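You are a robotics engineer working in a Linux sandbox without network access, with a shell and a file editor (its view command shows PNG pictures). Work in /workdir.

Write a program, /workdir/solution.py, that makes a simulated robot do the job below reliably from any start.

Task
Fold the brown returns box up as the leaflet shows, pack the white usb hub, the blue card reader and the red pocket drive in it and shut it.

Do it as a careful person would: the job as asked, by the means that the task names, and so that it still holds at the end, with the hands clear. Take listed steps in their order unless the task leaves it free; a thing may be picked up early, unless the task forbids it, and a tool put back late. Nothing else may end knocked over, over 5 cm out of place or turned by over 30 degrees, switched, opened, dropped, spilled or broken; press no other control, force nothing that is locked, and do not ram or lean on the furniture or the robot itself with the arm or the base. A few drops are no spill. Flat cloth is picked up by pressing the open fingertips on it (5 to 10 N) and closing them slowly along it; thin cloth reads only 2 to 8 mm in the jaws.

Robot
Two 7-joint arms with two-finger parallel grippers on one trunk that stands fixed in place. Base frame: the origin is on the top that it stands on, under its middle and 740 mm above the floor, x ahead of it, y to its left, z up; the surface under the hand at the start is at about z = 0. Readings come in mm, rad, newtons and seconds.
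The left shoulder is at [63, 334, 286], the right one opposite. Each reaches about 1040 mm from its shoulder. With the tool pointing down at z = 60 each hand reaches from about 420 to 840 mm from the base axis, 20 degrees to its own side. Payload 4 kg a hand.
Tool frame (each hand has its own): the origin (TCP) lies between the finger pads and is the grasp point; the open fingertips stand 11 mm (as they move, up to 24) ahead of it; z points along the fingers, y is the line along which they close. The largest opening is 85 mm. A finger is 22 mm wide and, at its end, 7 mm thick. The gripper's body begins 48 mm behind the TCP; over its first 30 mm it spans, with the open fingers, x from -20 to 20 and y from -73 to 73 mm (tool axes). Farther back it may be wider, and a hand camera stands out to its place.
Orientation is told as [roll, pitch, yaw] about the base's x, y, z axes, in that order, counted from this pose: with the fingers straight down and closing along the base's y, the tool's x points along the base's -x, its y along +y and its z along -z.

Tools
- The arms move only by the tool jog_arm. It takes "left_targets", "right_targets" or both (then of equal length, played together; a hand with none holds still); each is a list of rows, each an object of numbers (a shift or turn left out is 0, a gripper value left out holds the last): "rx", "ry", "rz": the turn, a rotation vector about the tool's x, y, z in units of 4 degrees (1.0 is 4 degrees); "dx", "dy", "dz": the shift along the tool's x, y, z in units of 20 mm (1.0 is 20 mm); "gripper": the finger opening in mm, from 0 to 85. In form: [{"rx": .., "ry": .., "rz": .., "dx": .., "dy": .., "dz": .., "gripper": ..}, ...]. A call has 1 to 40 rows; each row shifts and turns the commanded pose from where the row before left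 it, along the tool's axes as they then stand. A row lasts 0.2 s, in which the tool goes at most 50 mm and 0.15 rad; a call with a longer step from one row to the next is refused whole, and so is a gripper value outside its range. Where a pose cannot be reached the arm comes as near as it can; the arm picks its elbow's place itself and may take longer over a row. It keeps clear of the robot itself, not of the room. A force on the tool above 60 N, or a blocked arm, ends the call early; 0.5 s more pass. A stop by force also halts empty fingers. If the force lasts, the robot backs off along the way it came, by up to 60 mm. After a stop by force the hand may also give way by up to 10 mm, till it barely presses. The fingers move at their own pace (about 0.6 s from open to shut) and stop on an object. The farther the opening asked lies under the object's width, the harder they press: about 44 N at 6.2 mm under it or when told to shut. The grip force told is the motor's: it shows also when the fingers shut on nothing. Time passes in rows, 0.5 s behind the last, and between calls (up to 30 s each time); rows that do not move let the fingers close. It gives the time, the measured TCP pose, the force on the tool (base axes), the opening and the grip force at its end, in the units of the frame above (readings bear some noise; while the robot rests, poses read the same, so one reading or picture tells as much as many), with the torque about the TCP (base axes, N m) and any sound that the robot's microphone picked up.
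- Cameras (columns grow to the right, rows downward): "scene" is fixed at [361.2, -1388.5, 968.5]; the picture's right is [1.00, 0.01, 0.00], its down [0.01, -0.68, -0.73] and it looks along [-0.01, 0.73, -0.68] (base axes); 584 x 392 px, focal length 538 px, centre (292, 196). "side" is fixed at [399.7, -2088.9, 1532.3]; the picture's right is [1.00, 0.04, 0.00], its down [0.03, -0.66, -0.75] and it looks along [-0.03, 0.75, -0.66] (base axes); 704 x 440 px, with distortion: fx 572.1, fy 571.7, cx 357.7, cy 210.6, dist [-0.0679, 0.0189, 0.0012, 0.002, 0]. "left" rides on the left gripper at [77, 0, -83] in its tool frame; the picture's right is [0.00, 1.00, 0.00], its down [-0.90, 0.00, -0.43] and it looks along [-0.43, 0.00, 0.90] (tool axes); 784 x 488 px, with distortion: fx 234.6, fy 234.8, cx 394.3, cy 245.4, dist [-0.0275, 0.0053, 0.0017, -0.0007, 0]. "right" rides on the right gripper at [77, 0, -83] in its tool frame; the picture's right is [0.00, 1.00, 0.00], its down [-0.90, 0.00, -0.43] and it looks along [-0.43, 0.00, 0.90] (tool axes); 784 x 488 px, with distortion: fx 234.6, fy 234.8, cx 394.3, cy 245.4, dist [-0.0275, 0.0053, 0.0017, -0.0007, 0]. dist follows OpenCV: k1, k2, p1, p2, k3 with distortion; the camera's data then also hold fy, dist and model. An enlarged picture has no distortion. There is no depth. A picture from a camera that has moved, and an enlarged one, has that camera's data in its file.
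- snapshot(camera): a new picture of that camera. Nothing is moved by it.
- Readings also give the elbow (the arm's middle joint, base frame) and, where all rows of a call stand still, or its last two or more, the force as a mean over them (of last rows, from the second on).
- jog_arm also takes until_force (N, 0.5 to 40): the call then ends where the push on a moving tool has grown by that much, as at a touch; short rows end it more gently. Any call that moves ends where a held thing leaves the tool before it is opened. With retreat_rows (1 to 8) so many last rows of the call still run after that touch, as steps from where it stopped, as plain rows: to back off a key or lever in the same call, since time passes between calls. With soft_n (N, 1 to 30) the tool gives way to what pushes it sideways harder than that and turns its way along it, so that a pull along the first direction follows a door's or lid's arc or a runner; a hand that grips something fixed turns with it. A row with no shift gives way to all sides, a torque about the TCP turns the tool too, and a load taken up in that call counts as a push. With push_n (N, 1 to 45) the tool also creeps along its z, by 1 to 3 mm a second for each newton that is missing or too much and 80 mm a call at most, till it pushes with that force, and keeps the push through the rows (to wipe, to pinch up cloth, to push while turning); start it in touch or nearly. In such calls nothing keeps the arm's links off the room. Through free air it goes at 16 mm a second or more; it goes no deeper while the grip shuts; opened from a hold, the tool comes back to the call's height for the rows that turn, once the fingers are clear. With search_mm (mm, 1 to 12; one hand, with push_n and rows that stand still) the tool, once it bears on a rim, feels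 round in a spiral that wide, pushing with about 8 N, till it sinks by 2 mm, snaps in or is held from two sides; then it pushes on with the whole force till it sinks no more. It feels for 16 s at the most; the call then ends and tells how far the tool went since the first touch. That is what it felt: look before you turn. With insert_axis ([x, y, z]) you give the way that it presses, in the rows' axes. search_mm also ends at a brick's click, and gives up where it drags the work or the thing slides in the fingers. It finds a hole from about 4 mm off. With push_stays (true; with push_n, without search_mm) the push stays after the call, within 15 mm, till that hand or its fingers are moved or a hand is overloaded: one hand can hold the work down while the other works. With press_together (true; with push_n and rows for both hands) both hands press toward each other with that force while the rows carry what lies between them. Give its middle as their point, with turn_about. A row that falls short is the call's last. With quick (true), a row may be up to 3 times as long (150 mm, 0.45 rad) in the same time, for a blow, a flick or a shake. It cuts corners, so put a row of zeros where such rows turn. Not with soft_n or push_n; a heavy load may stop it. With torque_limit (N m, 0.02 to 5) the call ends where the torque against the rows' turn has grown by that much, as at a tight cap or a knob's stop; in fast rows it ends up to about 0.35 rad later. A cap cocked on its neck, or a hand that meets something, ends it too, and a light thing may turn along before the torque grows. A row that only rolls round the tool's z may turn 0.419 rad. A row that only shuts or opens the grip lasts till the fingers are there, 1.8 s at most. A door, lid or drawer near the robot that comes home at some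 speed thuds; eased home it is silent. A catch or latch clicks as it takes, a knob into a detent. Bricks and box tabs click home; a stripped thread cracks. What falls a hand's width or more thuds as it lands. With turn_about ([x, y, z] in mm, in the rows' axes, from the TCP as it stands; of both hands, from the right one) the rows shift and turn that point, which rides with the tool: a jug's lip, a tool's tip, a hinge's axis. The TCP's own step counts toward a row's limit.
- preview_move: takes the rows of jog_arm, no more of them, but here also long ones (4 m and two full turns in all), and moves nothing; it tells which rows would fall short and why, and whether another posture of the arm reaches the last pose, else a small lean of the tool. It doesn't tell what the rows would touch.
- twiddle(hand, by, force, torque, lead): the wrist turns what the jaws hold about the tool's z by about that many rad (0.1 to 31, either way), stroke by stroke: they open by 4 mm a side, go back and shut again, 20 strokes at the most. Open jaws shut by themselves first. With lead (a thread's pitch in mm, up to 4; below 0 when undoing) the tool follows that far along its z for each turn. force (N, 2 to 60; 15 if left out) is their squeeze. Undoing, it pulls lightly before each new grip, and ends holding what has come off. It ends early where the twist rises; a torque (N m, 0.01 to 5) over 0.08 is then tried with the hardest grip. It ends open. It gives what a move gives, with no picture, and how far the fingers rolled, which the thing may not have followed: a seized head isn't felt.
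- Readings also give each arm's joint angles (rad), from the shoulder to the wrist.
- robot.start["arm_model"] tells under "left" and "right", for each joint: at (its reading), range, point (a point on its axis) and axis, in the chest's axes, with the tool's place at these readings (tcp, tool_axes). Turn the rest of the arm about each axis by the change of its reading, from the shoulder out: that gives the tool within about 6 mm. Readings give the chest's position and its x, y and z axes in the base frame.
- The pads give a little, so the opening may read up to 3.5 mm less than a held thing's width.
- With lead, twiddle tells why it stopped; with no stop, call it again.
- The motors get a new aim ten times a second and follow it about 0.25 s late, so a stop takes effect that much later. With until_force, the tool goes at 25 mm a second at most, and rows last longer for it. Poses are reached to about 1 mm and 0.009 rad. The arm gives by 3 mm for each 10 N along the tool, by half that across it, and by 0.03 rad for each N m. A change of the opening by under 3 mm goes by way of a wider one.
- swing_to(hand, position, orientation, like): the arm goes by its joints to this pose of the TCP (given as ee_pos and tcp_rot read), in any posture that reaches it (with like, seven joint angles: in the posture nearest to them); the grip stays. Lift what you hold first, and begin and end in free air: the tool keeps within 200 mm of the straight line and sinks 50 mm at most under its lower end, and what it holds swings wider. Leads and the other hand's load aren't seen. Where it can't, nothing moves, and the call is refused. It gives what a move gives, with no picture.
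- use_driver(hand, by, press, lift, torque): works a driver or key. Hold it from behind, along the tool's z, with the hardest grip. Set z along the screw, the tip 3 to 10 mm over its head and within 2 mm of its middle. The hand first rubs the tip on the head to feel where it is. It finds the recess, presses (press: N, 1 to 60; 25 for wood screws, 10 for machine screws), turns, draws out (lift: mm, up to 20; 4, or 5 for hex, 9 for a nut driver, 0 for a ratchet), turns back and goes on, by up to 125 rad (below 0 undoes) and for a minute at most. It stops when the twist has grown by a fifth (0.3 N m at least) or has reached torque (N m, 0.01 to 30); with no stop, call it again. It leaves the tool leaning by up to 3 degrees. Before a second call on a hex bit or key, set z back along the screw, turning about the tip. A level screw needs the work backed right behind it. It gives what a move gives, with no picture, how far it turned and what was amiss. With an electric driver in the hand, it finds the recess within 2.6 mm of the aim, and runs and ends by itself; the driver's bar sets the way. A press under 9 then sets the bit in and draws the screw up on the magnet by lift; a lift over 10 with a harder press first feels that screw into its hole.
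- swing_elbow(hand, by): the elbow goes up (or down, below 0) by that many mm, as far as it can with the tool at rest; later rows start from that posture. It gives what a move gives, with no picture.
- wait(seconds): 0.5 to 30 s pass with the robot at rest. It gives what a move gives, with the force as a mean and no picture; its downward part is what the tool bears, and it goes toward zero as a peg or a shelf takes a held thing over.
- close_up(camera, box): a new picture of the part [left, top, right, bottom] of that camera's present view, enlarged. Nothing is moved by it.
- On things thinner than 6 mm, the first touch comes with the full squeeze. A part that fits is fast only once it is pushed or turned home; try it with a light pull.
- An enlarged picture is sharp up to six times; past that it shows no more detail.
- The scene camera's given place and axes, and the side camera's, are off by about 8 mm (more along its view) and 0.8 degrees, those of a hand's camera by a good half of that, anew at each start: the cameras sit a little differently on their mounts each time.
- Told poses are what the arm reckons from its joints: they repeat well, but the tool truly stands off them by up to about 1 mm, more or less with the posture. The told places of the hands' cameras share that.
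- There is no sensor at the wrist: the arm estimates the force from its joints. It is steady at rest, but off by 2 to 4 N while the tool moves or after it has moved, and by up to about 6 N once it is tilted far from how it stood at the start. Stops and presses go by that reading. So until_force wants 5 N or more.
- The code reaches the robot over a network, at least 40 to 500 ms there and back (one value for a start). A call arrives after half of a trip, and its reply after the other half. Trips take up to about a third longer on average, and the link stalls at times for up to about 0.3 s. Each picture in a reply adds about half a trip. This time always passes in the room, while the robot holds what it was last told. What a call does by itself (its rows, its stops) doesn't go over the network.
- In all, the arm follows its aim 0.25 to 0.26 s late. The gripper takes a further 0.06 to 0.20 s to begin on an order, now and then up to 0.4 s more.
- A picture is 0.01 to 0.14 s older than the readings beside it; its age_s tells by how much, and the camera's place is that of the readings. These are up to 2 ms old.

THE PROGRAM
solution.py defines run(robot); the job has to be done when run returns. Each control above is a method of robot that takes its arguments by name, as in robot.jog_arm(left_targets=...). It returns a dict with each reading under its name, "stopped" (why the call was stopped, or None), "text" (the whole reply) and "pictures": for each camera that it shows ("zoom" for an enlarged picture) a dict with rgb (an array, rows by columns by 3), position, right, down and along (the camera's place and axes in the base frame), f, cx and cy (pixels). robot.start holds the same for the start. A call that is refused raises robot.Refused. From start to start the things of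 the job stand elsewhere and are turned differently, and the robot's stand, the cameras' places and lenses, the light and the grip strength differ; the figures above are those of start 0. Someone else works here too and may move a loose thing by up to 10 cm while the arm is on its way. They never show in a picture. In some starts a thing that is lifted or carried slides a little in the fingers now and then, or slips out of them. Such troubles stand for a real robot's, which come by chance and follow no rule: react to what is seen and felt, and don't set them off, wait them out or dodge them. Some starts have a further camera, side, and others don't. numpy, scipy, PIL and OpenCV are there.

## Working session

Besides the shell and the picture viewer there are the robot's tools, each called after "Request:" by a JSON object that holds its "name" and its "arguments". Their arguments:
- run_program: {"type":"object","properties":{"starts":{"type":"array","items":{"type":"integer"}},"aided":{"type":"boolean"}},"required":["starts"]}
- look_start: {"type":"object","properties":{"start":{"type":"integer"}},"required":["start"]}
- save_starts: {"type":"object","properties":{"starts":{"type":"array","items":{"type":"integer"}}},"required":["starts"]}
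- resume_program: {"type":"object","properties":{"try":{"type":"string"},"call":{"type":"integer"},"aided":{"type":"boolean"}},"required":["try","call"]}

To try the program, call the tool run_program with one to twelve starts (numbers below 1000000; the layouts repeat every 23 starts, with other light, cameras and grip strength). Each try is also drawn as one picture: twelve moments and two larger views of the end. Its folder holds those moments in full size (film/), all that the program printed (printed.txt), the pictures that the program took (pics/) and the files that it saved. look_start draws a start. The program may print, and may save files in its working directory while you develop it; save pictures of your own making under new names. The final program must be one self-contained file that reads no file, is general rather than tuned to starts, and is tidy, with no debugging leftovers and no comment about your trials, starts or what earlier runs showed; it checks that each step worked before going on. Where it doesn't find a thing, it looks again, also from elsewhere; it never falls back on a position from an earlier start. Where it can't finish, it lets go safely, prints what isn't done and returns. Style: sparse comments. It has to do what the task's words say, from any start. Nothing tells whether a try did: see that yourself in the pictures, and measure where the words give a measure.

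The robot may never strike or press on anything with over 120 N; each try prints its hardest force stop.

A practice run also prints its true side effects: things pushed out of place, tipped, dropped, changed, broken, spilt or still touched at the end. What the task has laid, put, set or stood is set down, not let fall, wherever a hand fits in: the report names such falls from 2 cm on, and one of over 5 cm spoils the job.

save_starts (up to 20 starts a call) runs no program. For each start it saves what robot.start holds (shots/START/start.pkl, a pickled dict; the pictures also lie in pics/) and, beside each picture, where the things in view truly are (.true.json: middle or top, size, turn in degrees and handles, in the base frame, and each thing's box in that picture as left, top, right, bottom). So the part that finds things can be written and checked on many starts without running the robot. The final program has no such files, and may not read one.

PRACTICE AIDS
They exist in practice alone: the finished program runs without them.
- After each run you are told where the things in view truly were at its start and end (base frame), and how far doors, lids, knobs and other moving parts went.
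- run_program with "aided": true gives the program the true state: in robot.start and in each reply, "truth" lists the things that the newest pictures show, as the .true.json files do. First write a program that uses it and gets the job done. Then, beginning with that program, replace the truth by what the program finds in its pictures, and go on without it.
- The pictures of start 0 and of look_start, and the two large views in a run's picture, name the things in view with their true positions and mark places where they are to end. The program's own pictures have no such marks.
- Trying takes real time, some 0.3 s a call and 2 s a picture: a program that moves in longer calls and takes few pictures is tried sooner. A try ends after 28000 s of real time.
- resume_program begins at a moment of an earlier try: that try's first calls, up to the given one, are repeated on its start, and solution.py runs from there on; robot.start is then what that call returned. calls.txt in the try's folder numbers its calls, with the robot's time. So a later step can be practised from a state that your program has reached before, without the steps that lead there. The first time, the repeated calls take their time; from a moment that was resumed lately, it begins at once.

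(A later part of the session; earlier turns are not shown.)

```bash
cd /workdir && cat src/e_folds.py
```

```text
def leaning(tilt, azimuth, spin=0):
    """Tool axes with the body leaning toward the azimuth; with no spin, the camera is on its upper side."""
    return turn(EZ, azimuth) @ turn(EY, tilt) @ rigid(TOOL_DOWN, (0, 0, 0)) @ turn(EZ, spin)


def touching(point, axes, toward, opening=0):
    """Pose in which the part of the fingertips that is farthest in the given direction lies at the point."""
    d = axes[:3, :3].T @ toward
    corner = np.where(np.abs(d[:2]) > .02, np.sign(d[:2]), 0) * (11, opening / 2 + 7)
    return shift(*point) @ axes @ shift(-corner[0], -corner[1], -tip(opening))


def crease_frame(name, along):
    """On the crease of the flat panel: x outward, z up."""
    _, point, out, _ = PANELS[name]
    place = np.where(out, point, along)
    return shift(*place, BOARD / 2) @ turn(EZ, np.degrees(np.arctan2(out[1], out[0])))


def presses(points):
    """Ways for shut fingers onto these points of the flat blank, and what speaks against each."""
    choices = [(0, 0, s) for s in range(0, 360, 90)] + [(t, a, 0) for t in (15, 30, 45) for a in range(0, 360, 30)] + \
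              [(30, a, 180) for a in range(0, 360, 30)]
    poses = [touching((*point, BOARD), leaning(*choice), -EZ) for choice in choices for point in points]
    return [[raised(T, 45) @ shift(z=-55), T] for T in poses], [c[0] / 3 + i for c in choices for i in range(len(points))]


def wall_grips(alongs, leans):
    """Ways onto the double front wall, and what speaks against each."""
    poses = [shift(along, -78.2, 54) @ turn(EY, lean) @ leaning(0, 0, spin) @ shift(z=8 + .25 * abs(lean))
             for along in alongs for lean in leans for spin in (0, 180)]
    return [[T @ shift(z=-75), T] for T in poses], [abs(T[0, 3]) / 15 for T in poses]


class Scoop:
    """Poses, in a crease's frame, that raise a flat panel: one finger lifts its edge by friction, the other gets
    under it and pushes it round."""
    OPENING, LIFT = 40, 9.

    def __init__(self, length, spin, first, lean=15, outside=10):
        self.length, self.spin, self.first, self.lean, self.outside = length, spin, first, lean, outside
        self.half = self.OPENING / 2 + 3.5
        self.lifted = np.degrees(self.LIFT / length)
        self.roll = np.degrees((self.LIFT - 1.5) / (2 * self.half))

    def pose(self, angle, radius, finger, depth, yaw=0., roll=0., lean=0.):
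        point = apply(turn(-EY, angle), (radius, 0, -BOARD / 2)) + EY * finger * self.first * self.half
        return shift(*point) @ turn(EY, lean) @ turn(EX, roll * self.first) @ turn(EZ, yaw * self.first) @ \
            shift(11, -finger * self.first * self.half, tip(self.OPENING) - depth) @ leaning(0, 0, self.spin)

    def at_edge(self, inset):
        return self.pose(0, self.length - inset, 1, 0, 5)

    def lift(self, inset):
        radius = self.length - inset
        way = [self.pose(self.lifted * t, radius, 1, 0, 5, self.roll * max(0, t * 1.2 - .2)) for t in (.17, .6, 1)]
        return way + [self.pose(self.lifted, radius, 1, 0, 0, self.roll),
                      self.pose(self.lifted, radius, -1, self.LIFT - 1.5, -4, self.roll)]

    def push(self, angle, inset=0.):
        t = np.clip((angle - self.lifted) / 25, 0, 1)
        depth = np.interp(angle, (45, 70), (self.LIFT - 1.5, 13))
        if angle + self.lean >= 90:
            return self.pose(angle, self.length - depth, -1, 0, lean=self.lean)
        radius = self.length - inset * np.interp(angle, (25, 55), (1, 0))
        return self.pose(angle, radius, -1, depth, -4 * (1 - t), self.roll * (1 - t), self.lean * t)

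    def angle(self, T):
        """How far the panel is round while the hand pushes it in this pose."""
        x, _, z = min((apply(T, (c, 0, tip(self.OPENING))) for c in (-11, 11)), key=lambda p: p[0])
        return np.degrees(np.arctan2(z, x) + BOARD / 2 / np.hypot(x, z))

    def outline(self, last):
        way = [self.at_edge(-self.outside), self.lift(0)[-1]] + [self.push(a) for a in (40, (40 + last) / 2, last)]
        return [raised(way[0], 110)] + way + [raised(way[-1], 90)]


class Fold:
    """A step that one hand does while the other holds the box; its poses are in the box's frame."""
    opening, hold_opening, force, costs, panels = Scoop.OPENING, 0, 30, 0., ()

    def prepare(self, folds, variants, holds):
        """Keeps the holds that leave room for the panels and for the working hand."""
        self.folds, self.variants = dict(folds), variants
        self.ways = np.array([self.outline(v) for v in variants])
        self.costs = np.resize(self.costs, len(variants))
        holds, costs = map(np.array, holds)
        (A, r), (B, s) = placed_spheres(self.ways, self.opening), placed_spheres(holds, self.hold_opening)
        pairs = np.array([np.minimum(sphere_gap(B[:, -1], s, a.reshape(-1, 3), np.resize(r, a.size // 3)),
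                                     sphere_gap(B[:, 0], s, a[[0, -1]].reshape(-1, 3), np.tile(r, 2))) for a in A])
        pairs = np.minimum(pairs - 8, panel_gap(B, s, PANELS, np.eye(4), folds).min(1))
        keep = pairs.max(0) > 3
        self.holds, self.hold_costs, self.pairs = holds[keep], costs[keep], pairs[:, keep]

    def take_hold(self, job, hand, way):
        job.pin(hand, way[-1], self.force)

    def let_go(self, job, hand):
        job.leave(hand)

    def done(self, folds):
        return folds[self.name] >= self.least


class EdgeFold(Fold):
    """Bends a panel well past its angle, since the crease springs back."""

    def __init__(self, name, folds):
        self.name = name
        kind, s = (name, 0) if name == 'flap' else name
        self.length, alongs, self.last, self.most, self.pause, self.least, rest, points = {
            'side': (53.5, (20, -10), 145, 150, 20, 82, 88, [(-s * 30, y) for y in (30, 60, -30)]),
            'wing': (45, (229,), 153, 168, 10, 89, 92, [(-s * 40, 220), (-s * 60, 220), (-s * 30, 160), (-s * 30, 265)]),
            'flap': (43.8, (0, 30, -30), 120, 135, 2, 58, 68, [(0, 200), (0, 170), (40, 190), (-40, 190)])}[kind]
        self.result = {name: rest, **{('ear', s, e): -20 for e in (-1, 1) if kind == 'side'}}
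        self.prepare(folds, [(crease_frame(name, along), Scoop(self.length, spin, first))
                             for along in alongs for spin in (0, 180) for first in (1, -1)], presses(points))

    def outline(self, variant):
        frame, scoop = variant
        return [frame @ T for T in scoop.outline(self.last)]

    def perform(self, job, hand, variant):
        crease, scoop = variant
        now, held = job.folds[self.name], job.pose(other(hand))[:2, 3]
        if now > self.least - 20:
            self.last = min(self.most, self.last + (self.result[self.name] - now) / .6)
        aim = min(self.last, 135)
        frame = job.scoop(hand, job.box @ crease, scoop, now, aim)
        while aim < self.last + 25:
            dragged = shift(*job.pose(other(hand))[:2, 3] - held, frame[2, 3] - BOARD / 2) @ job.box @ crease
            lack = self.last - scoop.angle(inv(dragged) @ job.pose(hand))
            job.trace('angle', hand, self.last - lack, aim)
            if lack < 2:
                break
            aim += min(1.3 * lack, 14)
            job.move(hand, [frame @ scoop.push(aim)], pace=(2, .05))
        job.wait(self.pause)
        job.trace('waited', hand)
        job.move(hand, [frame @ scoop.push(a) for a in np.linspace(aim, self.result[self.name] - 10, 6)], pace=(8, .1))
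        job.leave(hand)


class EarFold(Fold):
    opening, force, costs, last, least = 45, 18, (0, 4, 4), 145, 70

    def __init__(self, name, folds):
        self.name, self.result = name, {name: 85}
        _, s, e = name
        self.prepare(folds, [(spin, slant) for spin in (1, -1) for slant in (0, 15, -15)],
                     presses([(-s * 40, -e * 30), (0, 108), (0, 170), (0, 240), (0, -108), (0, -165)]))

    def way(self, variant, folds, angles):
        (spin, slant), (_, s, e) = variant, self.name
        grip = turn(EZ, slant, (s * 131, e * 122, 0)) @ tool((s * (131 + tip(3)), e * 122, BOARD / 2), -s * EX, spin * EY)
        side = min(folds['side', s], 88)
        return [panel_frame(self.name, {('side', s): side, self.name: a}) @ grip for a in angles]

    def outline(self, variant):
        way = self.way(variant, self.folds, (-20, 30, 70, 105, self.last, 90))
        return [way[0] @ shift(z=-80)] + way + [way[-1] @ shift(z=-80)]

    def perform(self, job, hand, variant):
        angles = [*np.linspace(job.folds[self.name], self.last, 30), *range(self.last - 5, 84, -5)]
        way = [job.box @ T for T in self.way(variant, job.folds, angles)]
        job.move(hand, [way[0] @ shift(z=-40), way[0]], pace=(15, .1))
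        job.clasp(hand, BOARD)
        job.move(hand, way[1:30], pace=(15, .1))
        job.trace('bent', hand)
        job.wait(6)
        job.move(hand, way[30:], pace=(15, .1))
        job.grip(hand, 25)
        job.move(hand, [way[-1] @ shift(z=-80)])


class FrontRaise(Fold):
    name, least, result = 'front', 30, {'front': 45, 'rim': 15, 'inner': 5}
    top = shift(0, 3) @ crease_frame('inner', 0)

    def __init__(self, folds):
        self.prepare(folds, [Scoop(55.2, spin, first, 5) for spin in (0, 180) for first in (1, -1)],
                     presses([(0, 20), (0, 0), (0, 35)]))

    def raising(self, scoop, wall):
        P = self.top[:3, 3]
        return shift(*apply(crease_turn('front', wall), P) - P) @ self.top @ scoop.push(wall + 45)

    def outline(self, scoop):
        way = [self.top @ T for T in scoop.outline(45)[:4]] + [self.raising(scoop, a) for a in (45, 85, 20)]
        return way + [raised(way[-1], 70)]

    def perform(self, job, hand, scoop):
        job.scoop(hand, job.box @ self.top, scoop, 0, 45)
        job.move(hand, [job.box @ self.raising(scoop, a) for a in range(5, 86, 5)], pace=(7, .1))
        job.trace('up', hand)
        job.move(hand, [job.box @ self.raising(scoop, a) for a in range(80, 19, -10)], pace=(12, .1))
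        job.leave(hand)


class FrontRoll(Fold):
    name, opening, force, last, result = 'rim', 0, 24, 155, {'front': 52, 'rim': 57, 'inner': 30}

    def __init__(self, folds):
        self.prepare(folds, [0, 180], presses([(0, 150), (0, 108), (0, 200), (0, 250)]))

    def rolling(self, spin, roll, front=90):
        rim = min(.8 * roll, 90)
        wall = panel_frame('inner', {'front': front, 'rim': rim, 'inner': roll - rim})
        axes = turn(-EX, np.interp(roll, (90, 160), (-5, 12))) @ leaning(0, -90, spin)
        gap = 11 * abs(axes[:3, 0] @ wall[:3, 2])
        P = apply(wall, (0, -141.2 - np.interp(roll, (45, 90, 180), (34, 39, 44)), -gap))
        return shift(*P) @ axes @ shift(z=-tip(self.opening))

    def creasing(self, spin, roll):
        """Close to the two creases, where a push bends the outer one and spares the inner one."""
        wall = panel_frame('inner', {'front': 90, 'rim': .85 * roll, 'inner': .15 * roll})
        axes = turn(-EX, np.interp(roll, (50, 110), (-5, 24))) @ leaning(0, -90, spin)
        return touching(apply(wall, (0, -151.2, 0)), axes, wall[:3, 2])

    def outline(self, spin):
        way = [shift(0, -45) @ self.rolling(spin, 15, 30), self.rolling(spin, 15, 30)]
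        way += [self.creasing(spin, 45), self.creasing(spin, 110), self.rolling(spin, self.last)]
        return [raised(way[0], 70)] + way + [shift(0, 15, 100) @ way[-1]]

    def perform(self, job, hand, spin):
        job.move(hand, [job.box @ T for T in self.outline(spin)[1:3]])
        job.move(hand, [job.box @ self.rolling(spin, *a) for a in np.linspace((15, 30), (28, 90), 8)], pace=(7, .1))
        job.move(hand, [job.box @ self.creasing(spin, 28)], pace=(5, .1))
        for roll in (45, 60, 75, 90, 100, 110, 110):
            give = job.aim[hand][:3, 3] - job.pose(hand)[:3, 3]
            job.move(hand, [shift(*give) @ job.box @ self.creasing(spin, roll)], pace=(2, .04))
            if job.force(hand)[2] > 32:
                break
        job.trace('creased', hand)
        job.wait(6)
        job.move(hand, [job.box @ self.rolling(spin, a) for a in range(115, self.last + 1, 5)], pace=(4, .1))
        job.trace('rolled', hand)
        job.wait(3)
        job.move(hand, [job.box @ shift(0, 15, z) @ self.rolling(spin, self.last) for z in (10, 100)], pace=(12, .1))

    def done(self, folds):
        return folds['rim'] + folds['inner'] > 70


class FrontPinch(Fold):
    name, opening, force, result = 'inner', 85, 24, {'front': 90, 'rim': 82, 'inner': 98}
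    # the outer fingertip's y and z, the opening, the lean
    RAISE = [(-140, 36, 85, 30), (-115, 36, 85, 30), (-98, 45, 85, 30), (-82, 48, 85, 35)]
    CLOSE = [(-82, 48, width, 35) for width in (74, 63, 52, 40)]
    DOWN = [(-82, 42, 40, 18), (-82, 38, 40, 0), (-82, 29, 35, 0), (-82, 20, 29, 0), (-82, 9, 26, 0)]
    SHUT = [(-85, 13, 28, -7), (-85, 13, 20, -5), (-84, 13, 14, -2), (-83, 13, 0, 0), (-83, 13, 0, 3), (-83, 13, 0, 0)]

    def __init__(self, folds):
        self.prepare(folds, [0, 180], presses([(0, 150), (0, 200), (0, 250)]))

    def astride(self, spin, y, z, opening, lean):
        width = max(opening, 9)
        return shift(0, y, z) @ turn(EX, lean) @ shift(0, width / 2, tip(width)) @ leaning(0, 0, spin)

    def outline(self, spin):
        way = [self.astride(spin, *step) for step in (self.RAISE[0], self.RAISE[-1], self.DOWN[1], self.SHUT[0])]
        return [raised(way[0], 80)] + way + [raised(way[-1], 110)]

    def perform(self, job, hand, spin):
        clicks = job.clicks
        for steps, pace in (self.RAISE[:1], 20), (self.RAISE, 6), (self.CLOSE, 5), (self.DOWN, 4), (self.SHUT, 4):
            job.move(hand, [job.box @ self.astride(spin, *s) for s in steps], [s[2] for s in steps], pace=(pace, .04))
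            job.trace('pinch', hand)
        job.wait(2)
        width = job.opening(hand)
        job.trace('pinched', hand)
        job.grip(hand, min(85, width + 18))
        job.move(hand, [job.box @ self.astride(spin, -83, 70, 0, 0)], pace=(12, .1))
        if width < 14 and job.clicks == clicks:
            job.grip(hand, 0)
            job.touch(hand, job.box @ touching((0, -77, 56), leaning(0, 0, spin), -EZ))
            job.press(hand, 15, stays=False)
            job.trace('seated', hand)
        job.move(hand, [job.box @ self.outline(spin)[-1]])

    def done(self, folds):
        return folds['front'] > 84 and folds['rim'] + folds['inner'] > 170


class LidRaise(Fold):
    name, hold_opening, result = 'back', 30, {'back': 45, 'lid': 17}

    def __init__(self, folds):
        self.prepare(folds, [(crease_frame('back', along), Scoop(207.8, spin, first, outside=32))
                             for along in (0, 45, -45) for spin in (0, 180) for first in (1, -1)],
                     wall_grips((0, 45, -45), (0, 25, -25, 45, -45)))

    def pushing(self, variant, lid):
        frame, scoop = variant
        return raised(frame, 53.1) @ Scoop(153.2, scoop.spin, scoop.first).push(90 + lid)

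    def outline(self, variant):
        frame, scoop = variant
        way = [frame @ T for T in scoop.outline(90)[:-1]] + [self.pushing(variant, 30)]
        return way + [shift(0, 45, 70) @ frame @ scoop.push(50)]

    def take_hold(self, job, hand, way):
        job.move(hand, way[1:])
        job.clasp(hand, 9.5)

    def let_go(self, job, hand):
        job.grip(hand, self.hold_opening)
        job.move(hand, [job.aim[hand] @ shift(z=-85)])

    def perform(self, job, hand, variant):
        crease, scoop = variant
        job.scoop(hand, job.box @ crease, scoop, 0, 50, preload=4)
        way = [crease @ scoop.push(a, 2) for a in range(53, 91, 3)] + [self.pushing(variant, a) for a in range(3, 31, 3)]
        job.move(hand, [job.box @ T for T in way], pace=(10, .05))
        job.trace('up', hand)
        job.wait(10)
        job.move(hand, [job.box @ T for T in way[::-2] + [shift(0, 45, z) @ way[0] for z in (0, 70)]], pace=(20, .1))

    def done(self, folds):
        return folds['back'] + folds['lid'] > 50


class LidShut(Fold):
    """One hand pushes the lid down; the other first keeps the box from sliding, then guides the flap in."""
    name, result = 'lid', {'back': 88, 'lid': 93, 'flap': 86}

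    def __init__(self, folds):
        stops = [touching((0, -84, 35), turn(EY, roll) @ leaning(tilt, -90, spin), EY)
                 for tilt in (22, 32) for roll in (0, 20, -20) for spin in (0, 180)]
        self.prepare(folds, [(spin, lean) for spin in (0, 180) for lean in (10, 25)],
                     ([[shift(0, -25, 70) @ T, shift(0, 26, 35) @ T, T] for T in stops], np.zeros(len(stops))))

    def pushing(self, variant, total):
        spin, lean = variant
        lid = np.interp(total, (0, 76, 124, 200), (0, 22, 34, 110))
        frame = panel_frame('lid', {'back': total - lid, 'lid': lid})
        axes = leaning(np.interp(total, (60, 170), (lean + 10, lean - 5)), 90, spin)
        radius = np.interp(total, (90, 125, 135, 157), (128, 110, 110, 70))
        return touching(apply(frame, (0, 134.6 + radius, 0)), axes, frame[:3, 2], self.opening)

    def outline(self, variant):
        way = [self.pushing(variant, total) for total in (45, 90, 124, 150, 180)]
        return [raised(way[0], 70)] + way + [raised(way[-1], 90)]

    def take_hold(self, job, hand, way):
        job.move(hand, [shift(*job.box[:3, 1] * -20) @ way[-1], way[-1]], pace=(10, .1))

    def perform(self, job, hand, variant):
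        guide, stop = other(hand), job.aim[other(hand)]

        def lead(places, pace):
            job.move(guide, [shift(*job.box[:3, :3] @ (0, y + 84, z - 35)) @ stop for y, z in places], pace=(pace, .1))
            job.trace(places[-1], guide)

        job.move(hand, [job.box @ self.pushing(variant, a) for a in np.linspace(45, 158, 30)], pace=(12, .05))
        job.trace('hooked', hand)
        lead([(-112, 45), (-112, 80)], 10)
        lead([(-85, 79), (-72, 77), (-60, 74)], 4)
        job.press(hand, 10)
        job.trace('pressed', hand)
        lead([(-58, 69), (-54, 69)], 2)
        lead([(-95, 72)], 5)
        job.aim[hand] = job.pose(hand)
        for _ in range(3):
            job.press(hand, 12)
            job.trace('shut', hand)
        job.wait(5)
        job.move(hand, [raised(job.aim[hand], 90)], pace=(8, .1))

    def done(self, folds):
        return folds['back'] + folds['lid'] > 177


def leaflet_steps():
    makers = [partial(EdgeFold, ('side', s)) for s in (1, -1)]
    makers += [partial(EarFold, ('ear', s, e)) for e in (-1, 1) for s in (1, -1)]
    makers += [FrontRaise, FrontRoll, FrontPinch]
    makers += [partial(EdgeFold, name) for name in (('wing', 1), ('wing', -1), 'flap')] + [LidRaise, LidShut]
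    folds, steps = dict(FLAT), []
    for make in makers:
        steps.append(make(folds))
        folds.update(steps[-1].result)
    return steps
```

```bash
cd /workdir && cat src/f_plan.py src/h_job.py
```

```text
MIDDLE = np.array([0., 60., 0.])


def placed(frames, points):
    return points @ frames[..., :3, :3].swapaxes(-1, -2) + frames[..., None, :3, 3]


class Planner(Cell):
    """Finds where the box has to lie for the hands to get at it, and how it gets there."""

    def team(self, fold, box, enough=99):
        """Best choice for a fold: margin, working hand, variant, its joint angles, the hold and its joint angles."""
        top, best = -99, (-99,)
        for hand in HANDS:
            Q, margin = self.rate(hand, box @ fold.ways, fold.opening)
            some = np.argsort(np.resize(fold.costs, len(Q)) - margin)[:8]
            some = some[margin[some] > 0]
            variant = some % len(fold.ways)
            bound = np.minimum(margin[some, None], fold.pairs[variant])
            price = fold.costs[variant, None] + fold.hold_costs
            order = np.argsort(-(bound - price).max(0, initial=-99), kind='stable')
            for batch in np.array_split(order, 1 + len(order) // 40):
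                if best[0] > enough or (bound - price)[:, batch].max(initial=-99) <= top:
                    break
                H, room = self.rate(other(hand), box @ fold.holds[batch], fold.hold_opening)
                holds = np.resize(batch, len(H))
                least = np.minimum(bound[:, holds], room)
                hope = (least - price[:, holds]).max(0)
                for j in np.argsort(-hope)[:30]:
                    if hope[j] <= top or room[j] <= 0 or best[0] > enough:
                        break
                    gaps = [self.mutual(hand, Q[some][:, ends], fold.opening, H[j, k], fold.hold_opening).min(1)
                            for ends, k in ((slice(None), -1), ([0, -1], 0), ([-2], -2))]
                    gap = np.minimum(least[:, j], np.min(gaps, 0) - 8)
                    merit = gap - price[:, holds[j]] - np.maximum(0, 12 - gap)
                    k = np.argmax(merit)
                    if merit[k] > top and gap[k] > 0:
                        top, best = merit[k], (gap[k], hand, variant[k], Q[some[k]], fold.holds[holds[j]], H[j])
        return best

    def table_gap(self, P):
        frame, half = self.table
        return (half - np.abs(apply(inv(frame), P)[..., :2])).min(-1)

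    def stand_gap(self, P):
        gaps = [segment_distance(P, a, b) - size for a, b, size in MAST]
        return np.min(gaps + [np.linalg.norm(P[..., :2] - arm.base[:2], axis=-1) - 60 for arm in self.arms.values()], 0)

    def box_gap(self, boxes, points, overhang=0, slips_under=False):
        """Least gap between the box in these places and what is around it; flat card slips under the robot."""
        P = placed(boxes, points)
        stand = np.maximum(self.stand_gap(P), np.where(slips_under & (points[:, 2] < 2), 21, -99))
        return np.min([leaflet_distance(P, self.leaflet), stand, self.wall[1] - P[..., :2] @ self.wall[0],
                       self.table_gap(P) + overhang], (0, -1))

    def distance(self, a, b):
        return np.linalg.norm(apply(a, MIDDLE) - apply(b, MIDDLE)) + 150 * apart(a, b)[1]

    def spread(self, start, folds):
        """Places all over the table, the last being the start; the cost of the way to each, and its forerunner."""
        frame, half = self.table
        axes = [np.arange(130 - h, h - 129, 20.) for h in half] + [np.arange(0, 360, 7.5)]
        grid = np.stack(np.meshgrid(*axes, indexing='ij'), -1)
        x, y, yaw = grid.reshape(-1, 3).T
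        places = np.tile(np.eye(4), (len(x), 1, 1))
        places[:, :3, :3], places[:, 0, 3], places[:, 1, 3] = Rot.from_euler('z', yaw[:, None], True).as_matrix(), x, y
        places = np.concatenate([frame @ places @ shift(*-MIDDLE), [start]])
        points = outline_points(folds)
        gap = np.concatenate([self.box_gap(part, points, 90, True) for part in np.array_split(places, 100)])
        toll = 1 + (np.maximum(0, 32 - gap) / 10) ** 3
        index, edges = np.arange(len(x)).reshape(grid.shape[:3]), []
        for step in list(product((-1, 0, 1), repeat=3))[14:]:
            inside = tuple(slice(max(0, -d), n - max(0, d)) for d, n in zip(step[:2], index.shape))
            a, b = index[inside].ravel(), np.roll(index, np.negative(step), (0, 1, 2))[inside].ravel()
            edges.append((a, b, 20 * np.linalg.norm(step) * np.maximum(toll[a], toll[b])))
        near = np.linalg.norm(placed(places[:-1], np.array([(0, -150, 0), (0, 280, 0)])) -
                              apply(start, [(0, -150, 0), (0, 280, 0)]), axis=-1).max(1)
        first = np.argsort(near)[:20]
        edges.append((first * 0 + len(x), first, 1 + near[first] * toll[first]))
        a, b, weight = map(np.concatenate, zip(*edges))
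        return places, *dijkstra(coo_matrix((weight, (a, b)), (len(places),) * 2).tocsr(), False, len(x), True)

    def box_path(self, start, goal, folds):
        """A clear way for the box, in steps of 30 mm or less."""
        places, _, before = self.spread(start, folds)
        i = np.argmin(np.linalg.norm((places - goal)[:, :2] * (200, 200, 0, 1), axis=(1, 2)))
        path, points = [goal], outline_points(folds)
        while i >= 0:
            path.insert(0, places[i])
            i = before[i]
        gap = self.box_gap(np.array(path), points, 90, True)
        way, i = [start], 0
        while i < len(path) - 1:
            for j in range(len(path) - 1, i, -1):
                steps = 1 + int(self.distance(path[i], path[j]) / 30)
                part = np.array(between(path[i] @ shift(*MIDDLE), path[j] @ shift(*MIDDLE), steps)) @ shift(*-MIDDLE)
                along = np.interp(np.linspace(i, j, steps + 1)[1:], range(len(gap)), gap)
                if (self.box_gap(part, points, 90, True) > np.minimum(along - 4, 28)).all():
                    break
            way, i = way + list(part), j
        return np.array(way)

    def place_for(self, steps, start):
        """A place near the start that suits many of the next steps, and their number."""
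        places, costs, _ = self.spread(start, steps[0].folds)
        some = np.nonzero(costs < 6000)[0]
        some = np.random.default_rng(0).permutation(some[self.box_gap(places[some], outline_points(steps[0].folds)) > 12])
        outlines, best = [outline_points(fold.folds) for fold in steps], (-np.inf,)

        def rating(i):
            least, result = 35, (-np.inf,)
            for count, (fold, points) in enumerate(zip(steps, outlines), 1):
                least = min(least, self.team(fold, places[i], 22)[0] if self.box_gap(places[i], points) > 12 else 0)
                if least < 4:
                    break
                result = max(result, (250 * count + np.interp(least, (4, 12, 22), (-900, 0, 300)) - costs[i] / 2, i, count))
            return result

        for begin in range(0, len(some), 500):
            best = max(best, *map(rating, some[begin:begin + 500]))
            if best[0] > -np.inf:
                break
        if best[0] == -np.inf:
            raise Failed('no place where the hands can fold the %s' % (steps[0].name,))
        tried = set(some[:begin + 500])
        while True:
            near = np.linalg.norm((places[some] - places[best[1]])[:, :2] * (150, 150, 0, 1), axis=(1, 2))
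            fresh = set(some[np.argsort(near)[:20]]) - tried
            if not fresh:
                return places[best[1]], best[2]
            best, tried = max(best, *map(rating, fresh)), tried | fresh

    def plan(self, steps):
        """The box's place for each step."""
        places = [self.box]
        while len(places) <= len(steps):
            place, count = self.place_for(steps[len(places) - 1:], places[-1])
            places += [place] * count
        return places[1:]


class Job(Eyes):
    def pin(self, hand, T, force):
        """Holds the card down with shut fingers, which would creep aside if the arm's give were not allowed for."""
        self.touch(hand, T)
        z = T[:3, 2]
        soft = .3 + .8 * (1 - z[2] ** 2)
        force = min(force, 17 / soft)
        self.move(hand, [shift(*.8 * force * (.8 * z[2] * z * (1, 1, 0) - soft * EZ)) @ self.aim[hand]], pace=(3, .1))
        while self.press(hand, force):
            force -= 5
            if force < 12:
                raise Failed('the %s hand cannot hold the card down' % hand)

    def clasp(self, hand, width):
        held = self.grip(hand, 0)
        self.trace('clasp', hand)
        if not max(width - 6, .8) < held < width + 5:
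            raise Failed('the %s hand holds %.0f mm in place of %.0f' % (hand, held, width))

    def scoop(self, hand, frame, scoop, first, last, preload=6):
        """Pushes a panel round from the first angle to the last; tells its crease's frame as it was felt."""
        frame = raised(frame, self.touch(hand, frame @ scoop.at_edge(-scoop.outside)))
        if first > scoop.lifted + 3:
            first, lag = max(first - 10, scoop.lifted), 3
            self.move(hand, [frame @ shift(15) @ scoop.push(first), frame @ scoop.push(first, lag)], pace=(8, .1))
        else:
            first, inset, lag = scoop.lifted, 0, 0
            self.move(hand, [raised(frame @ scoop.at_edge(-scoop.outside), .3), raised(frame @ scoop.at_edge(0), -.5)],
                      pace=(3, .1))
            while lag < preload:
                inset += preload + 1.5 - lag
                if inset > preload + 16:
                    raise Failed('the %s hand feels no edge' % hand)
                self.move(hand, [raised(frame @ scoop.at_edge(inset), -2)], pace=(2.5, .1))
                lag = frame[:3, 0] @ (self.pose(hand)[:3, 3] - self.aim[hand][:3, 3])
            self.trace('edge', hand, inset, lag)
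            frame = frame @ shift(lag - inset)
            self.move(hand, [frame @ T for T in scoop.lift(lag)], pace=(2, .03))
        self.move(hand, [frame @ scoop.push(a, lag) for a in np.linspace(first, last, 2 + int((last - first) / 5))[1:]],
                  pace=(6, .05))
        return frame

    def make(self, fold):
        for _ in range(4):
            margin, *choice = self.team(fold, self.box)
            if margin <= 0:
                raise Failed('the hands cannot get at the box where it lies')
            hand, i, Q, hold, H = choice
            self.trace('team', None, margin, hand, i, hold[-1][:3, 3], hold[-1][:3, 2] * 10)
            self.travel_both({hand: (self.box @ fold.ways[i, 0], Q[0]), other(hand): (self.box @ hold[0], H[0])})
            if self.glance():
                break
        self.grip(hand, fold.opening)
        self.grip(other(hand), fold.hold_opening)
        fold.take_hold(self, other(hand), self.box @ hold)
        self.glance()
        fold.perform(self, hand, fold.variants[i])
        fold.let_go(self, other(hand))

    def retreat(self):
        for hand in sorted(HANDS, key=lambda h: self.asked[h] == 0 and self.opening(h) < 1):
            self.aim[hand] = self.pose(hand)
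            if self.aim[hand][2, 3] < 130:
                if self.asked[hand] == 0 and self.opening(hand) > 1:
                    self.attempt(hand, [self.aim[hand]], min(85, self.opening(hand) + 18))
                self.attempt(hand, [raised(self.aim[hand], 130 - self.aim[hand][2, 3])], pace=(12, .1))

    def handles(self):
        """Ways to take hold of the box, the opening for them, and the thickness between the fingers."""
        if self.folds['inner'] > 80:
            return wall_grips((0, 45, -45), (0, 25, -25))[0], 35, 9.5
        walls = [s for s in (1, -1) if self.folds['side', s] > 80]
        if walls:
            poses = [panel_frame(('side', s), self.folds) @ turn(EZ, lean, (s * 150, y, 0)) @
                     tool((s * 158, y, BOARD / 2), -s * EX, spin * EY)
                     for s in walls for y in (0, 35, -35) for lean in (0, 20, -20) for spin in (1, -1)]
            return [[T @ shift(z=-75), T] for T in poses], 35, BOARD
        poses = [touching((0, y, BOARD), leaning(0, 0, spin), -EZ, 85) for y in (40, -30, -120, 110, 200)
                 for spin in range(0, 360, 45)]
        return [[raised(T, 110), T] for T in poses], 85, 0

    def slide(self, path):
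        """Slides the box along as much of the path as one hand can go."""
        handles, opening, thickness = self.handles()
        for count in sorted({len(path) * k // 6 for k in range(1, 7)} - {0, 1}, reverse=True):
            ways = np.array([[path[0] @ over, *(path[:count] @ at), path[count - 1] @ over] for over, at in handles])
            best = self.choose(ways, opening, costs=[np.linalg.norm(at[:2, 3] - MIDDLE[:2]) / 30 for _, at in handles])
            if best:
                break
        else:
            raise Failed('no hand can slide the box')
        _, hand, i, Q = best
        self.trace('slide', None, hand, count, len(path), best[0])
        self.begin(hand, ways[i, 0], Q, opening, placed(path[:count], outline_points(self.folds)).reshape(-1, 3) + 60 * EZ)
        if not self.glance():
            return
        if thickness:
            self.move(hand, ways[i, 1:2])
            self.clasp(hand, thickness)
            self.move(hand, ways[i, 2:-1], pace=(20, .1), holding=True)
            self.grip(hand, opening)
        else:
            self.touch(hand, ways[i, 1])
            self.press(hand, 12, stays=False)
            self.move(hand, ways[i, 2:-1], pace=(10, .05), push_n=12)
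        self.box = path[count - 1]
        self.move(hand, ways[i, -1:])
        self.overlook()

    def carrying(self, name, start, goal, box, folds):
        """The best way for a hand to take an item from the start to the goal, as choose tells it, and the way."""
        width = ITEMS[name][1]
        outline = apply(box, outline_points(folds))
        tall = outline[outline[:, 2] > 10][:, :2]
        t, ways, costs = np.linspace(0, 1, 13), [], []
        for turned, bulge in product((0, 180), (0, 130, -130, 260, -260)):
            end = goal @ turn(EZ, turned)
            aside = np.cross(unit(end[:3, 3] - start[:3, 3] + 1e-3), EZ) * bulge
            path = [shift(*aside * np.sin(np.pi * k)) @ T for k, T in zip(t, [start] + between(start, end, 12))]
            near = [np.linalg.norm(tall - T[:2, 3], axis=1).min(initial=999) < 150 for T in path]
            if self.table_gap(np.array(path)[1:-1, :3, 3]).min() < 45:
                continue
            for lean, spin in product((0, 20, -20), (0, 180)):
                grip = touching((0, 0, 2.5), turn(EY, lean) @ leaning(0, 0, spin), -EZ, width)
                grip[0, 3] = (grip[2, 3] - 9) * np.tan(np.radians(lean))
                way = [raised(start @ grip, 110), start @ grip] + [raised(T @ grip, 75 if n else 30) for T, n in zip(path, near)]
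                ways.append(way + [end @ grip, raised(end @ grip, 110)])
                costs.append(abs(bulge) / 25 + abs(lean) / 2 + apart(start, end)[1])
        if ways:
            ways, costs = np.array(ways), np.array(costs)
            clear = panel_gap(*placed_spheres(ways[:, 2:-2], width), PANELS, box, folds, fingers=True).min(1) > 3
            best = clear.any() and self.choose(ways[clear], width + 25, costs=costs[clear])
            if best:
                return *best, ways[clear][best[2]]

    def transfer(self, name, goal):
        """Takes an item to the goal; tells whether it got there."""
        width = ITEMS[name][1]
        _, hand, _, Q, way = self.carrying(name, self.items[name], goal, self.box, self.folds)
        self.trace('transfer', None, name, hand, self.items[name][:2, 3], goal[:2, 3])
        self.begin(hand, way[0], Q, min(85, width + 25))
        before, box = self.items[name], self.box
        if not self.spot(name, hand):
            return False
        mended = self.items[name] @ turn(EZ, 180 * round(yaw_of(inv(self.items[name]) @ before) / 180)) @ inv(before)
        self.move(hand, [mended @ way[0], mended @ raised(way[1], 25)])
        if self.attempt(hand, [mended @ way[1]], pace=(5, .1), until_force=8):
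            raise Failed('the %s hand met something beside the %s' % (hand, name))
        self.clasp(hand, width)
        held = self.aim[hand]
        if not self.attempt(hand, [mended @ way[2], *way[3:-2], raised(way[-2], 12)], pace=(22, .12), holding=True):
            self.attempt(hand, [raised(way[-2], -3)], pace=(3, .1), holding=True, until_force=5)
        self.trace('down', hand)
        if self.opening(hand) > width - 6:
            self.items[name] = flat(0, 0, 0) @ self.aim[hand] @ inv(held) @ self.items[name]
        self.grip(hand, width + 10)
        self.move(hand, [raised(self.aim[hand], 110 + way[-2][2, 3] - self.aim[hand][2, 3])], pace=(20, .1))
        self.spot(name, hand)
        return np.linalg.norm(self.items[name][:2, 3] - goal[:2, 3]) < 8

    def crowding(self, P, plan):
        """How far the points are from being in the way of the box's coming places."""
        return np.min([np.linalg.norm(P[:, None, :2] - points[:, :2], axis=-1).min(1) - room for points, room in plan], 0)

    def set_aside(self, name, plan, box, folds):
        """Takes an item to a spot where it is in nobody's way, if possible one from which it can be packed."""
        frame, half = self.table
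        P = apply(frame, [(x, y, 0) for x in np.arange(65 - half[0], half[0] - 64, 25)
                          for y in np.arange(65 - half[1], half[1] - 64, 25)])
        others = [np.linalg.norm(P - T[:3, 3], axis=1) - 115 for n, T in self.items.items() if n != name]
        room = np.min([self.crowding(P, plan) - 45, leaflet_distance(P, self.leaflet) - 80, self.stand_gap(P) - 70,
                       self.wall[1] - P[:, :2] @ self.wall[0] - 90, *others], 0)
        reach = np.min([np.abs(np.linalg.norm(P - arm.base, axis=1) - 480) for arm in self.arms.values()], 0)
        merit = np.minimum(room, 15) * 12 - np.linalg.norm(P - self.items[name][:3, 3], axis=1) - 3 * np.maximum(reach - 150, 0)
        slot, tried, fallback = box @ shift(*ITEMS[name][3], BOARD), [], None
        for p in P[np.argsort(-merit)][np.sort(-merit) < 1500]:
            if len(tried) < 40 and all(np.linalg.norm(p - q) > 45 for q in tried):
                tried.append(p)
                goal = flat(*p[:2], yaw_of(frame))
                if self.carrying(name, self.items[name], goal, self.box, self.folds):
                    if self.carrying(name, goal, slot, box, folds):
                        return self.transfer(name, goal)
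                    fallback = goal if fallback is None else fallback
        if fallback is None:
            raise Failed('no spot for the %s' % name)
        return self.transfer(name, fallback)

    def coming(self, steps, places, path):
        """Points that the box will cover from now on, in groups, each with the room that it needs."""
        plan = [(placed(path, outline_points(self.folds)).reshape(-1, 3), 25)]
        for fold, place, after in zip(steps, places, places[1:] + places[-1:]):
            plan.append((apply(place, outline_points(fold.folds)), 70))
            if after is not place:
                folds = {**fold.folds, **fold.result}
                plan.append((placed(self.box_path(place, after, folds), outline_points(folds)).reshape(-1, 3), 25))
        return plan

    def bring(self, steps, places):
        """Clears the items out of the way and slides the box to its place for the first of the steps."""
        wanted = min(self.team(steps[0], places[0])[0] - 4, 15)
        for _ in range(20):
            off = self.distance(self.box, places[0])
            there = off < 12 or off < 45 and self.team(steps[0], self.box)[0] > wanted
            path = self.box[None] if there else self.box_path(self.box, places[0], self.folds)
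            now = self.coming(steps[:1], [self.box if there else places[0]], path)
            corners = {name: apply(T, np.multiply(ITEMS[name][:3], [(.5, .5, 0), (-.5, .5, 0), (-.5, -.5, 0), (.5, -.5, 0)]))
                       for name, T in self.items.items() if not self.packed(name)}
            name = min(corners, key=lambda n: self.crowding(corners[n], now).min(), default=None)
            if name and self.crowding(corners[name], now).min() < -15:
                self.set_aside(name, self.coming(steps, places, path), places[-1], steps[-1].folds)
            elif there:
                return
            else:
                self.slide(path)
        raise Failed('the box does not get to its place')

    def packed(self, name):
        length, width, *_ = ITEMS[name]
        corners = apply(inv(self.box) @ self.items[name], [(x * length, y * width, 0) for x in (-.5, .5) for y in (-.5, .5)])
        return self.folds['back'] > 20 and bool((np.abs(corners[:, :2] - (0, 4)) < (86, 68)).all())

    def pack(self):
        for _ in range(12):
            name = next((name for name in ITEMS if not self.packed(name)), None)
            if name is None:
                return
            slot = self.box @ shift(*ITEMS[name][3], BOARD)
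            if self.carrying(name, self.items[name], slot, self.box, self.folds):
                self.transfer(name, slot)
            else:
                self.set_aside(name, [(apply(self.box, outline_points(self.folds)), 50)], self.box, self.folds)
        raise Failed('not all items are in the box')

    def work(self, steps, places):
        for k, fold in enumerate(steps):
            for _ in range(4):
                begun = False
                try:
                    self.bring(steps[k:], places[k:])
                    if fold is steps[-1]:
                        self.pack()
                    begun = True
                    self.make(fold)
                except Failed as trouble:
                    print('Trouble:', trouble)
                    self.retreat()
                self.overlook(fold.result if begun else None)
                if fold.done(self.folds):
                    break
            else:
                raise Failed('the %s is not folded' % (fold.name,))
```

```bash
cd /workdir && cat dev.py off.py t.py truth.py; ls; ls runs | tail -12
```

```text
import pickle, base64, time, traceback
np.set_printoptions(precision=1,suppress=True,linewidth=200)
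KEY={'front wall':'front','wall top':'rim','inner wall':'inner','back wall':'back','lid':'lid','lid flap':'flap'}
for _s,_n in((1,'right'),(-1,'left')):
    KEY[_n+' side']=('side',_s);KEY[_n+' lid wing']=('wing',_s);KEY[_n+' front ear']=('ear',_s,-1);KEY[_n+' back ear']=('ear',_s,1)
def short(k): return k if isinstance(k,str) else k[0]+''.join('-+'[a>0] for a in k[1:])
def xyy(T): return '(%.0f %.0f %.1f)'%(T[0,3],T[1,3],yaw_of(T))
def fl(t,z=0): return shift(z=z)@flat(*t['centre'][:2],t['yaw'])
KEEP=('table','wall','leaflet','box','folds','items','asked','clicks','mounts','palette','truth')
class Dev:
    truth=None; told={}; shots=[]; t0=time.time()
    def say(s,*a): print('#%d t%.0f r%.0f'%(s.robot._n-1,s.state['time'],time.time()-s.t0),*a,flush=True)
    def note(s,rep):
        super().note(rep); s.eat(rep)
        if 'as much as was asked' in (rep.get('stopped') or '') and 'heard' not in rep['text']: return rep
        ex=[l for l in rep.get('text','').split('\n') if 'heard' in l or 'reach' in l]
        if rep.get('stopped') or ex: s.say('  !',(rep.get('stopped') or '')[:90],' '.join(ex)[:200])
        return rep
    def eat(s,rep):
        if s.truth is None: s.truth={}
        t=rep.get('truth')
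        if t:
            for a in (t['things'] if isinstance(t,dict) else t): s.truth[a['name'].replace('brown returns box ','')]=a
    def true_box(s): return fl(s.truth['brown returns box'])
    def true_folds(s): return {KEY.get(k,k):v['now'] for k,v in s.truth.items() if 'now' in v}
    def news(s):
        if 'brown returns box' not in s.truth: return ''
        new={k:v for k,v in s.true_folds().items() if abs(v-s.told.get(k,0))>1.5}; s.told={**s.told,**new}
        return 'true '+xyy(s.true_box())+' '+' '.join('%s=%.0f'%(short(k),v) for k,v in new.items())
    def shoot(s,hand):
        v=super().shoot(hand)
        s.shots.append(dict(n=s.robot._n-1,hand=hand,state={k:x for k,x in s.state.items() if k.startswith(HANDS)},truth=dict(s.truth),
                            box=s.box,folds=dict(s.folds),items=dict(s.items),why=[f.name for f in traceback.extract_stack()[-5:-1]]))
        pickle.dump((s.robot.start['arm_model'],s.shots),open('shots.pkl','wb'))
        return v
    def trace(s,tag,h,*a):
        a=[round(float(x),1) if isinstance(x,float) else x for x in a]
        if h is None: return s.say(tag,*a)
        if PEEK and s.truth.get('brown returns box'): s.note(s.robot.snapshot(camera='scene'))
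        I=inv(s.box); T=I@s.pose(h); tp=apply(T,(0,0,tip(s.opening(h))))
        s.say('   ',tag,*a,h[0],'tip',tp,'F',I[:3,:3]@s.force(h),'op',s.opening(h),s.news() if PEEK else '')
    def bring(s,steps,places):
        k=14-len(steps); s.say('== step',k,short(steps[0].name),'place',xyy(places[0]))
        pickle.dump((k,places,{a:getattr(s,a) for a in KEEP if hasattr(s,a)}),open('state_%d.pkl'%(s.robot._n-1),'wb'))
        return super().bring(steps,places)
class Truth:
    def find_all(s,views):
        s.eat(s.robot.start); s.leaflet=fl(s.truth['box leaflet']); s.box=s.true_box(); s.fit_items(views)
        L=s.box[1,3]>0
        s.wall=(np.array([1,0.]),645) if L else (unit([1,1]),435)
        s.table=(flat(280,200,90) if L else flat(335,-230.5,-45),np.array([640,346.]))
    def calibrate(s,views): s.box=s.true_box()
    def fit_box(s,views,before):
        s.box=s.true_box(); s.folds={**s.folds,**s.true_folds()}; s.fit_items(views); s.say('  look',s.news())
    def fit_items(s,views): s.items.update({k:fl(s.truth[k],max(0,s.truth[k]['foot_top_z'][0])) for k in ITEMS if k in s.truth})
def dev_run(robot,cls):
    x=cls(robot); x.eat(robot.start); steps=leaflet_steps()
    if RESUME:
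        k,places,d=pickle.loads(base64.b64decode(RESUME)); x.__dict__.update(d); steps=steps[k:]; x.eat(robot.start)
        if 'exp' in globals(): return exp(x,steps,places)
    else:
        x.survey(); x.say('surveyed'); places=x.plan(steps); x.say('plan',*[xyy(p) for p,q in zip(places,[None]+places) if p is not q])
    try: x.work(steps[:STOP],places[:STOP]) if STOP else x.work(steps,places); x.say('DONE')
    except Failed as e: x.say('FAILED',e)
import glob,pickle,time,sys
exec(''.join(open(f).read() for f in sorted(glob.glob('/workdir/src/*.py'))))
np.set_printoptions(precision=1,suppress=True,linewidth=200)
from truth import truth
class Fake:
    def __init__(s,n): s.start=pickle.load(open(f'/workdir/shots/{n}/start.pkl','rb'))
LFAM=(1,4,5,8,9,10,14,16,21)
def uv(u,v): return (u+v)/2**.5,(v-u)/2**.5
def fl(t): return flat(*t['centre'][:2],t['yaw'])
def xyy(T): return (round(T[0,3]),round(T[1,3]),round(yaw_of(T)))
def job(n,cls=None):
    x=(cls or Planner)(Fake(n)); t=truth(n); x.leaflet=fl(t['box leaflet']); x.box=fl(t['brown returns box'])
    x.items={k:fl(t[k]) for k in ITEMS if k in t}
    x.wall=(np.array([1,0.]),645) if n in LFAM else (unit([1,1]),435)
    x.table=(flat(280,200,90) if n in LFAM else flat(*uv(400,74),-45),np.array([640,346.]))
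    return x
from off import *
t=time.time(); steps=leaflet_steps()
for n in map(int,sys.argv[1:]):
    x=job(n); t=time.time()
    try: P=x.plan(steps)
    except Failed as e: print(n,e); continue
    print(n,'%.0fs'%(time.time()-t),end=' '); last=x.box; out=[]
    for k,(f,p) in enumerate(zip(steps,P)):
        if p is not last:
            w=x.box_path(last,p,f.folds); out.append((k,w))
            print(' | %.0f g%.0f'%(sum(map(x.distance,w,w[1:])),x.box_gap(w,outline_points(f.folds),90,True).min()),xyy(p),end=' ')
        last=p; b=x.team(f,p); print('%d%s'%(b[0],b[1][0]),end=' ')
    print(flush=True); pickle.dump((P,out),open(f'/tmp/plan{n}.pkl','wb'))
import json,glob,sys,pickle
def truth(s):
    d={}
    for f in glob.glob(f'shots/{s}/pics/*.true.json'):
        for t in json.load(open(f))['things']: d[t['name']]=t
    return d
if __name__=='__main__':
  for s in range(23):
    d=truth(s); st=pickle.load(open(f'shots/{s}/start.pkl','rb'))
    print('==',s,list(st['pictures']),st['left_ee_pos'],st['right_ee_pos'],st['chest position'], st['arm_model']['left']['point'][0],st['arm_model']['right']['point'][0])
    for n,t in d.items():
        if 'size' in t: print('   ',n,t.get('centre',t.get('top')),t['size'],t['yaw'])
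__pycache__
bak
dev.py
e1.py
geo.py
kin.py
lay.png
m
mk.sh
mont.py
off.py
ops.py
ortho.py
pics
runs
shots
solution.py
src
start0
t.py
t2.py
truth.py
v
xlib.py
052_start22
053_start22
054_start22
055_start22
056_start0
057_start0
058_start0
059_start0
060_start1
060_start12
060_start4
060_start9
```

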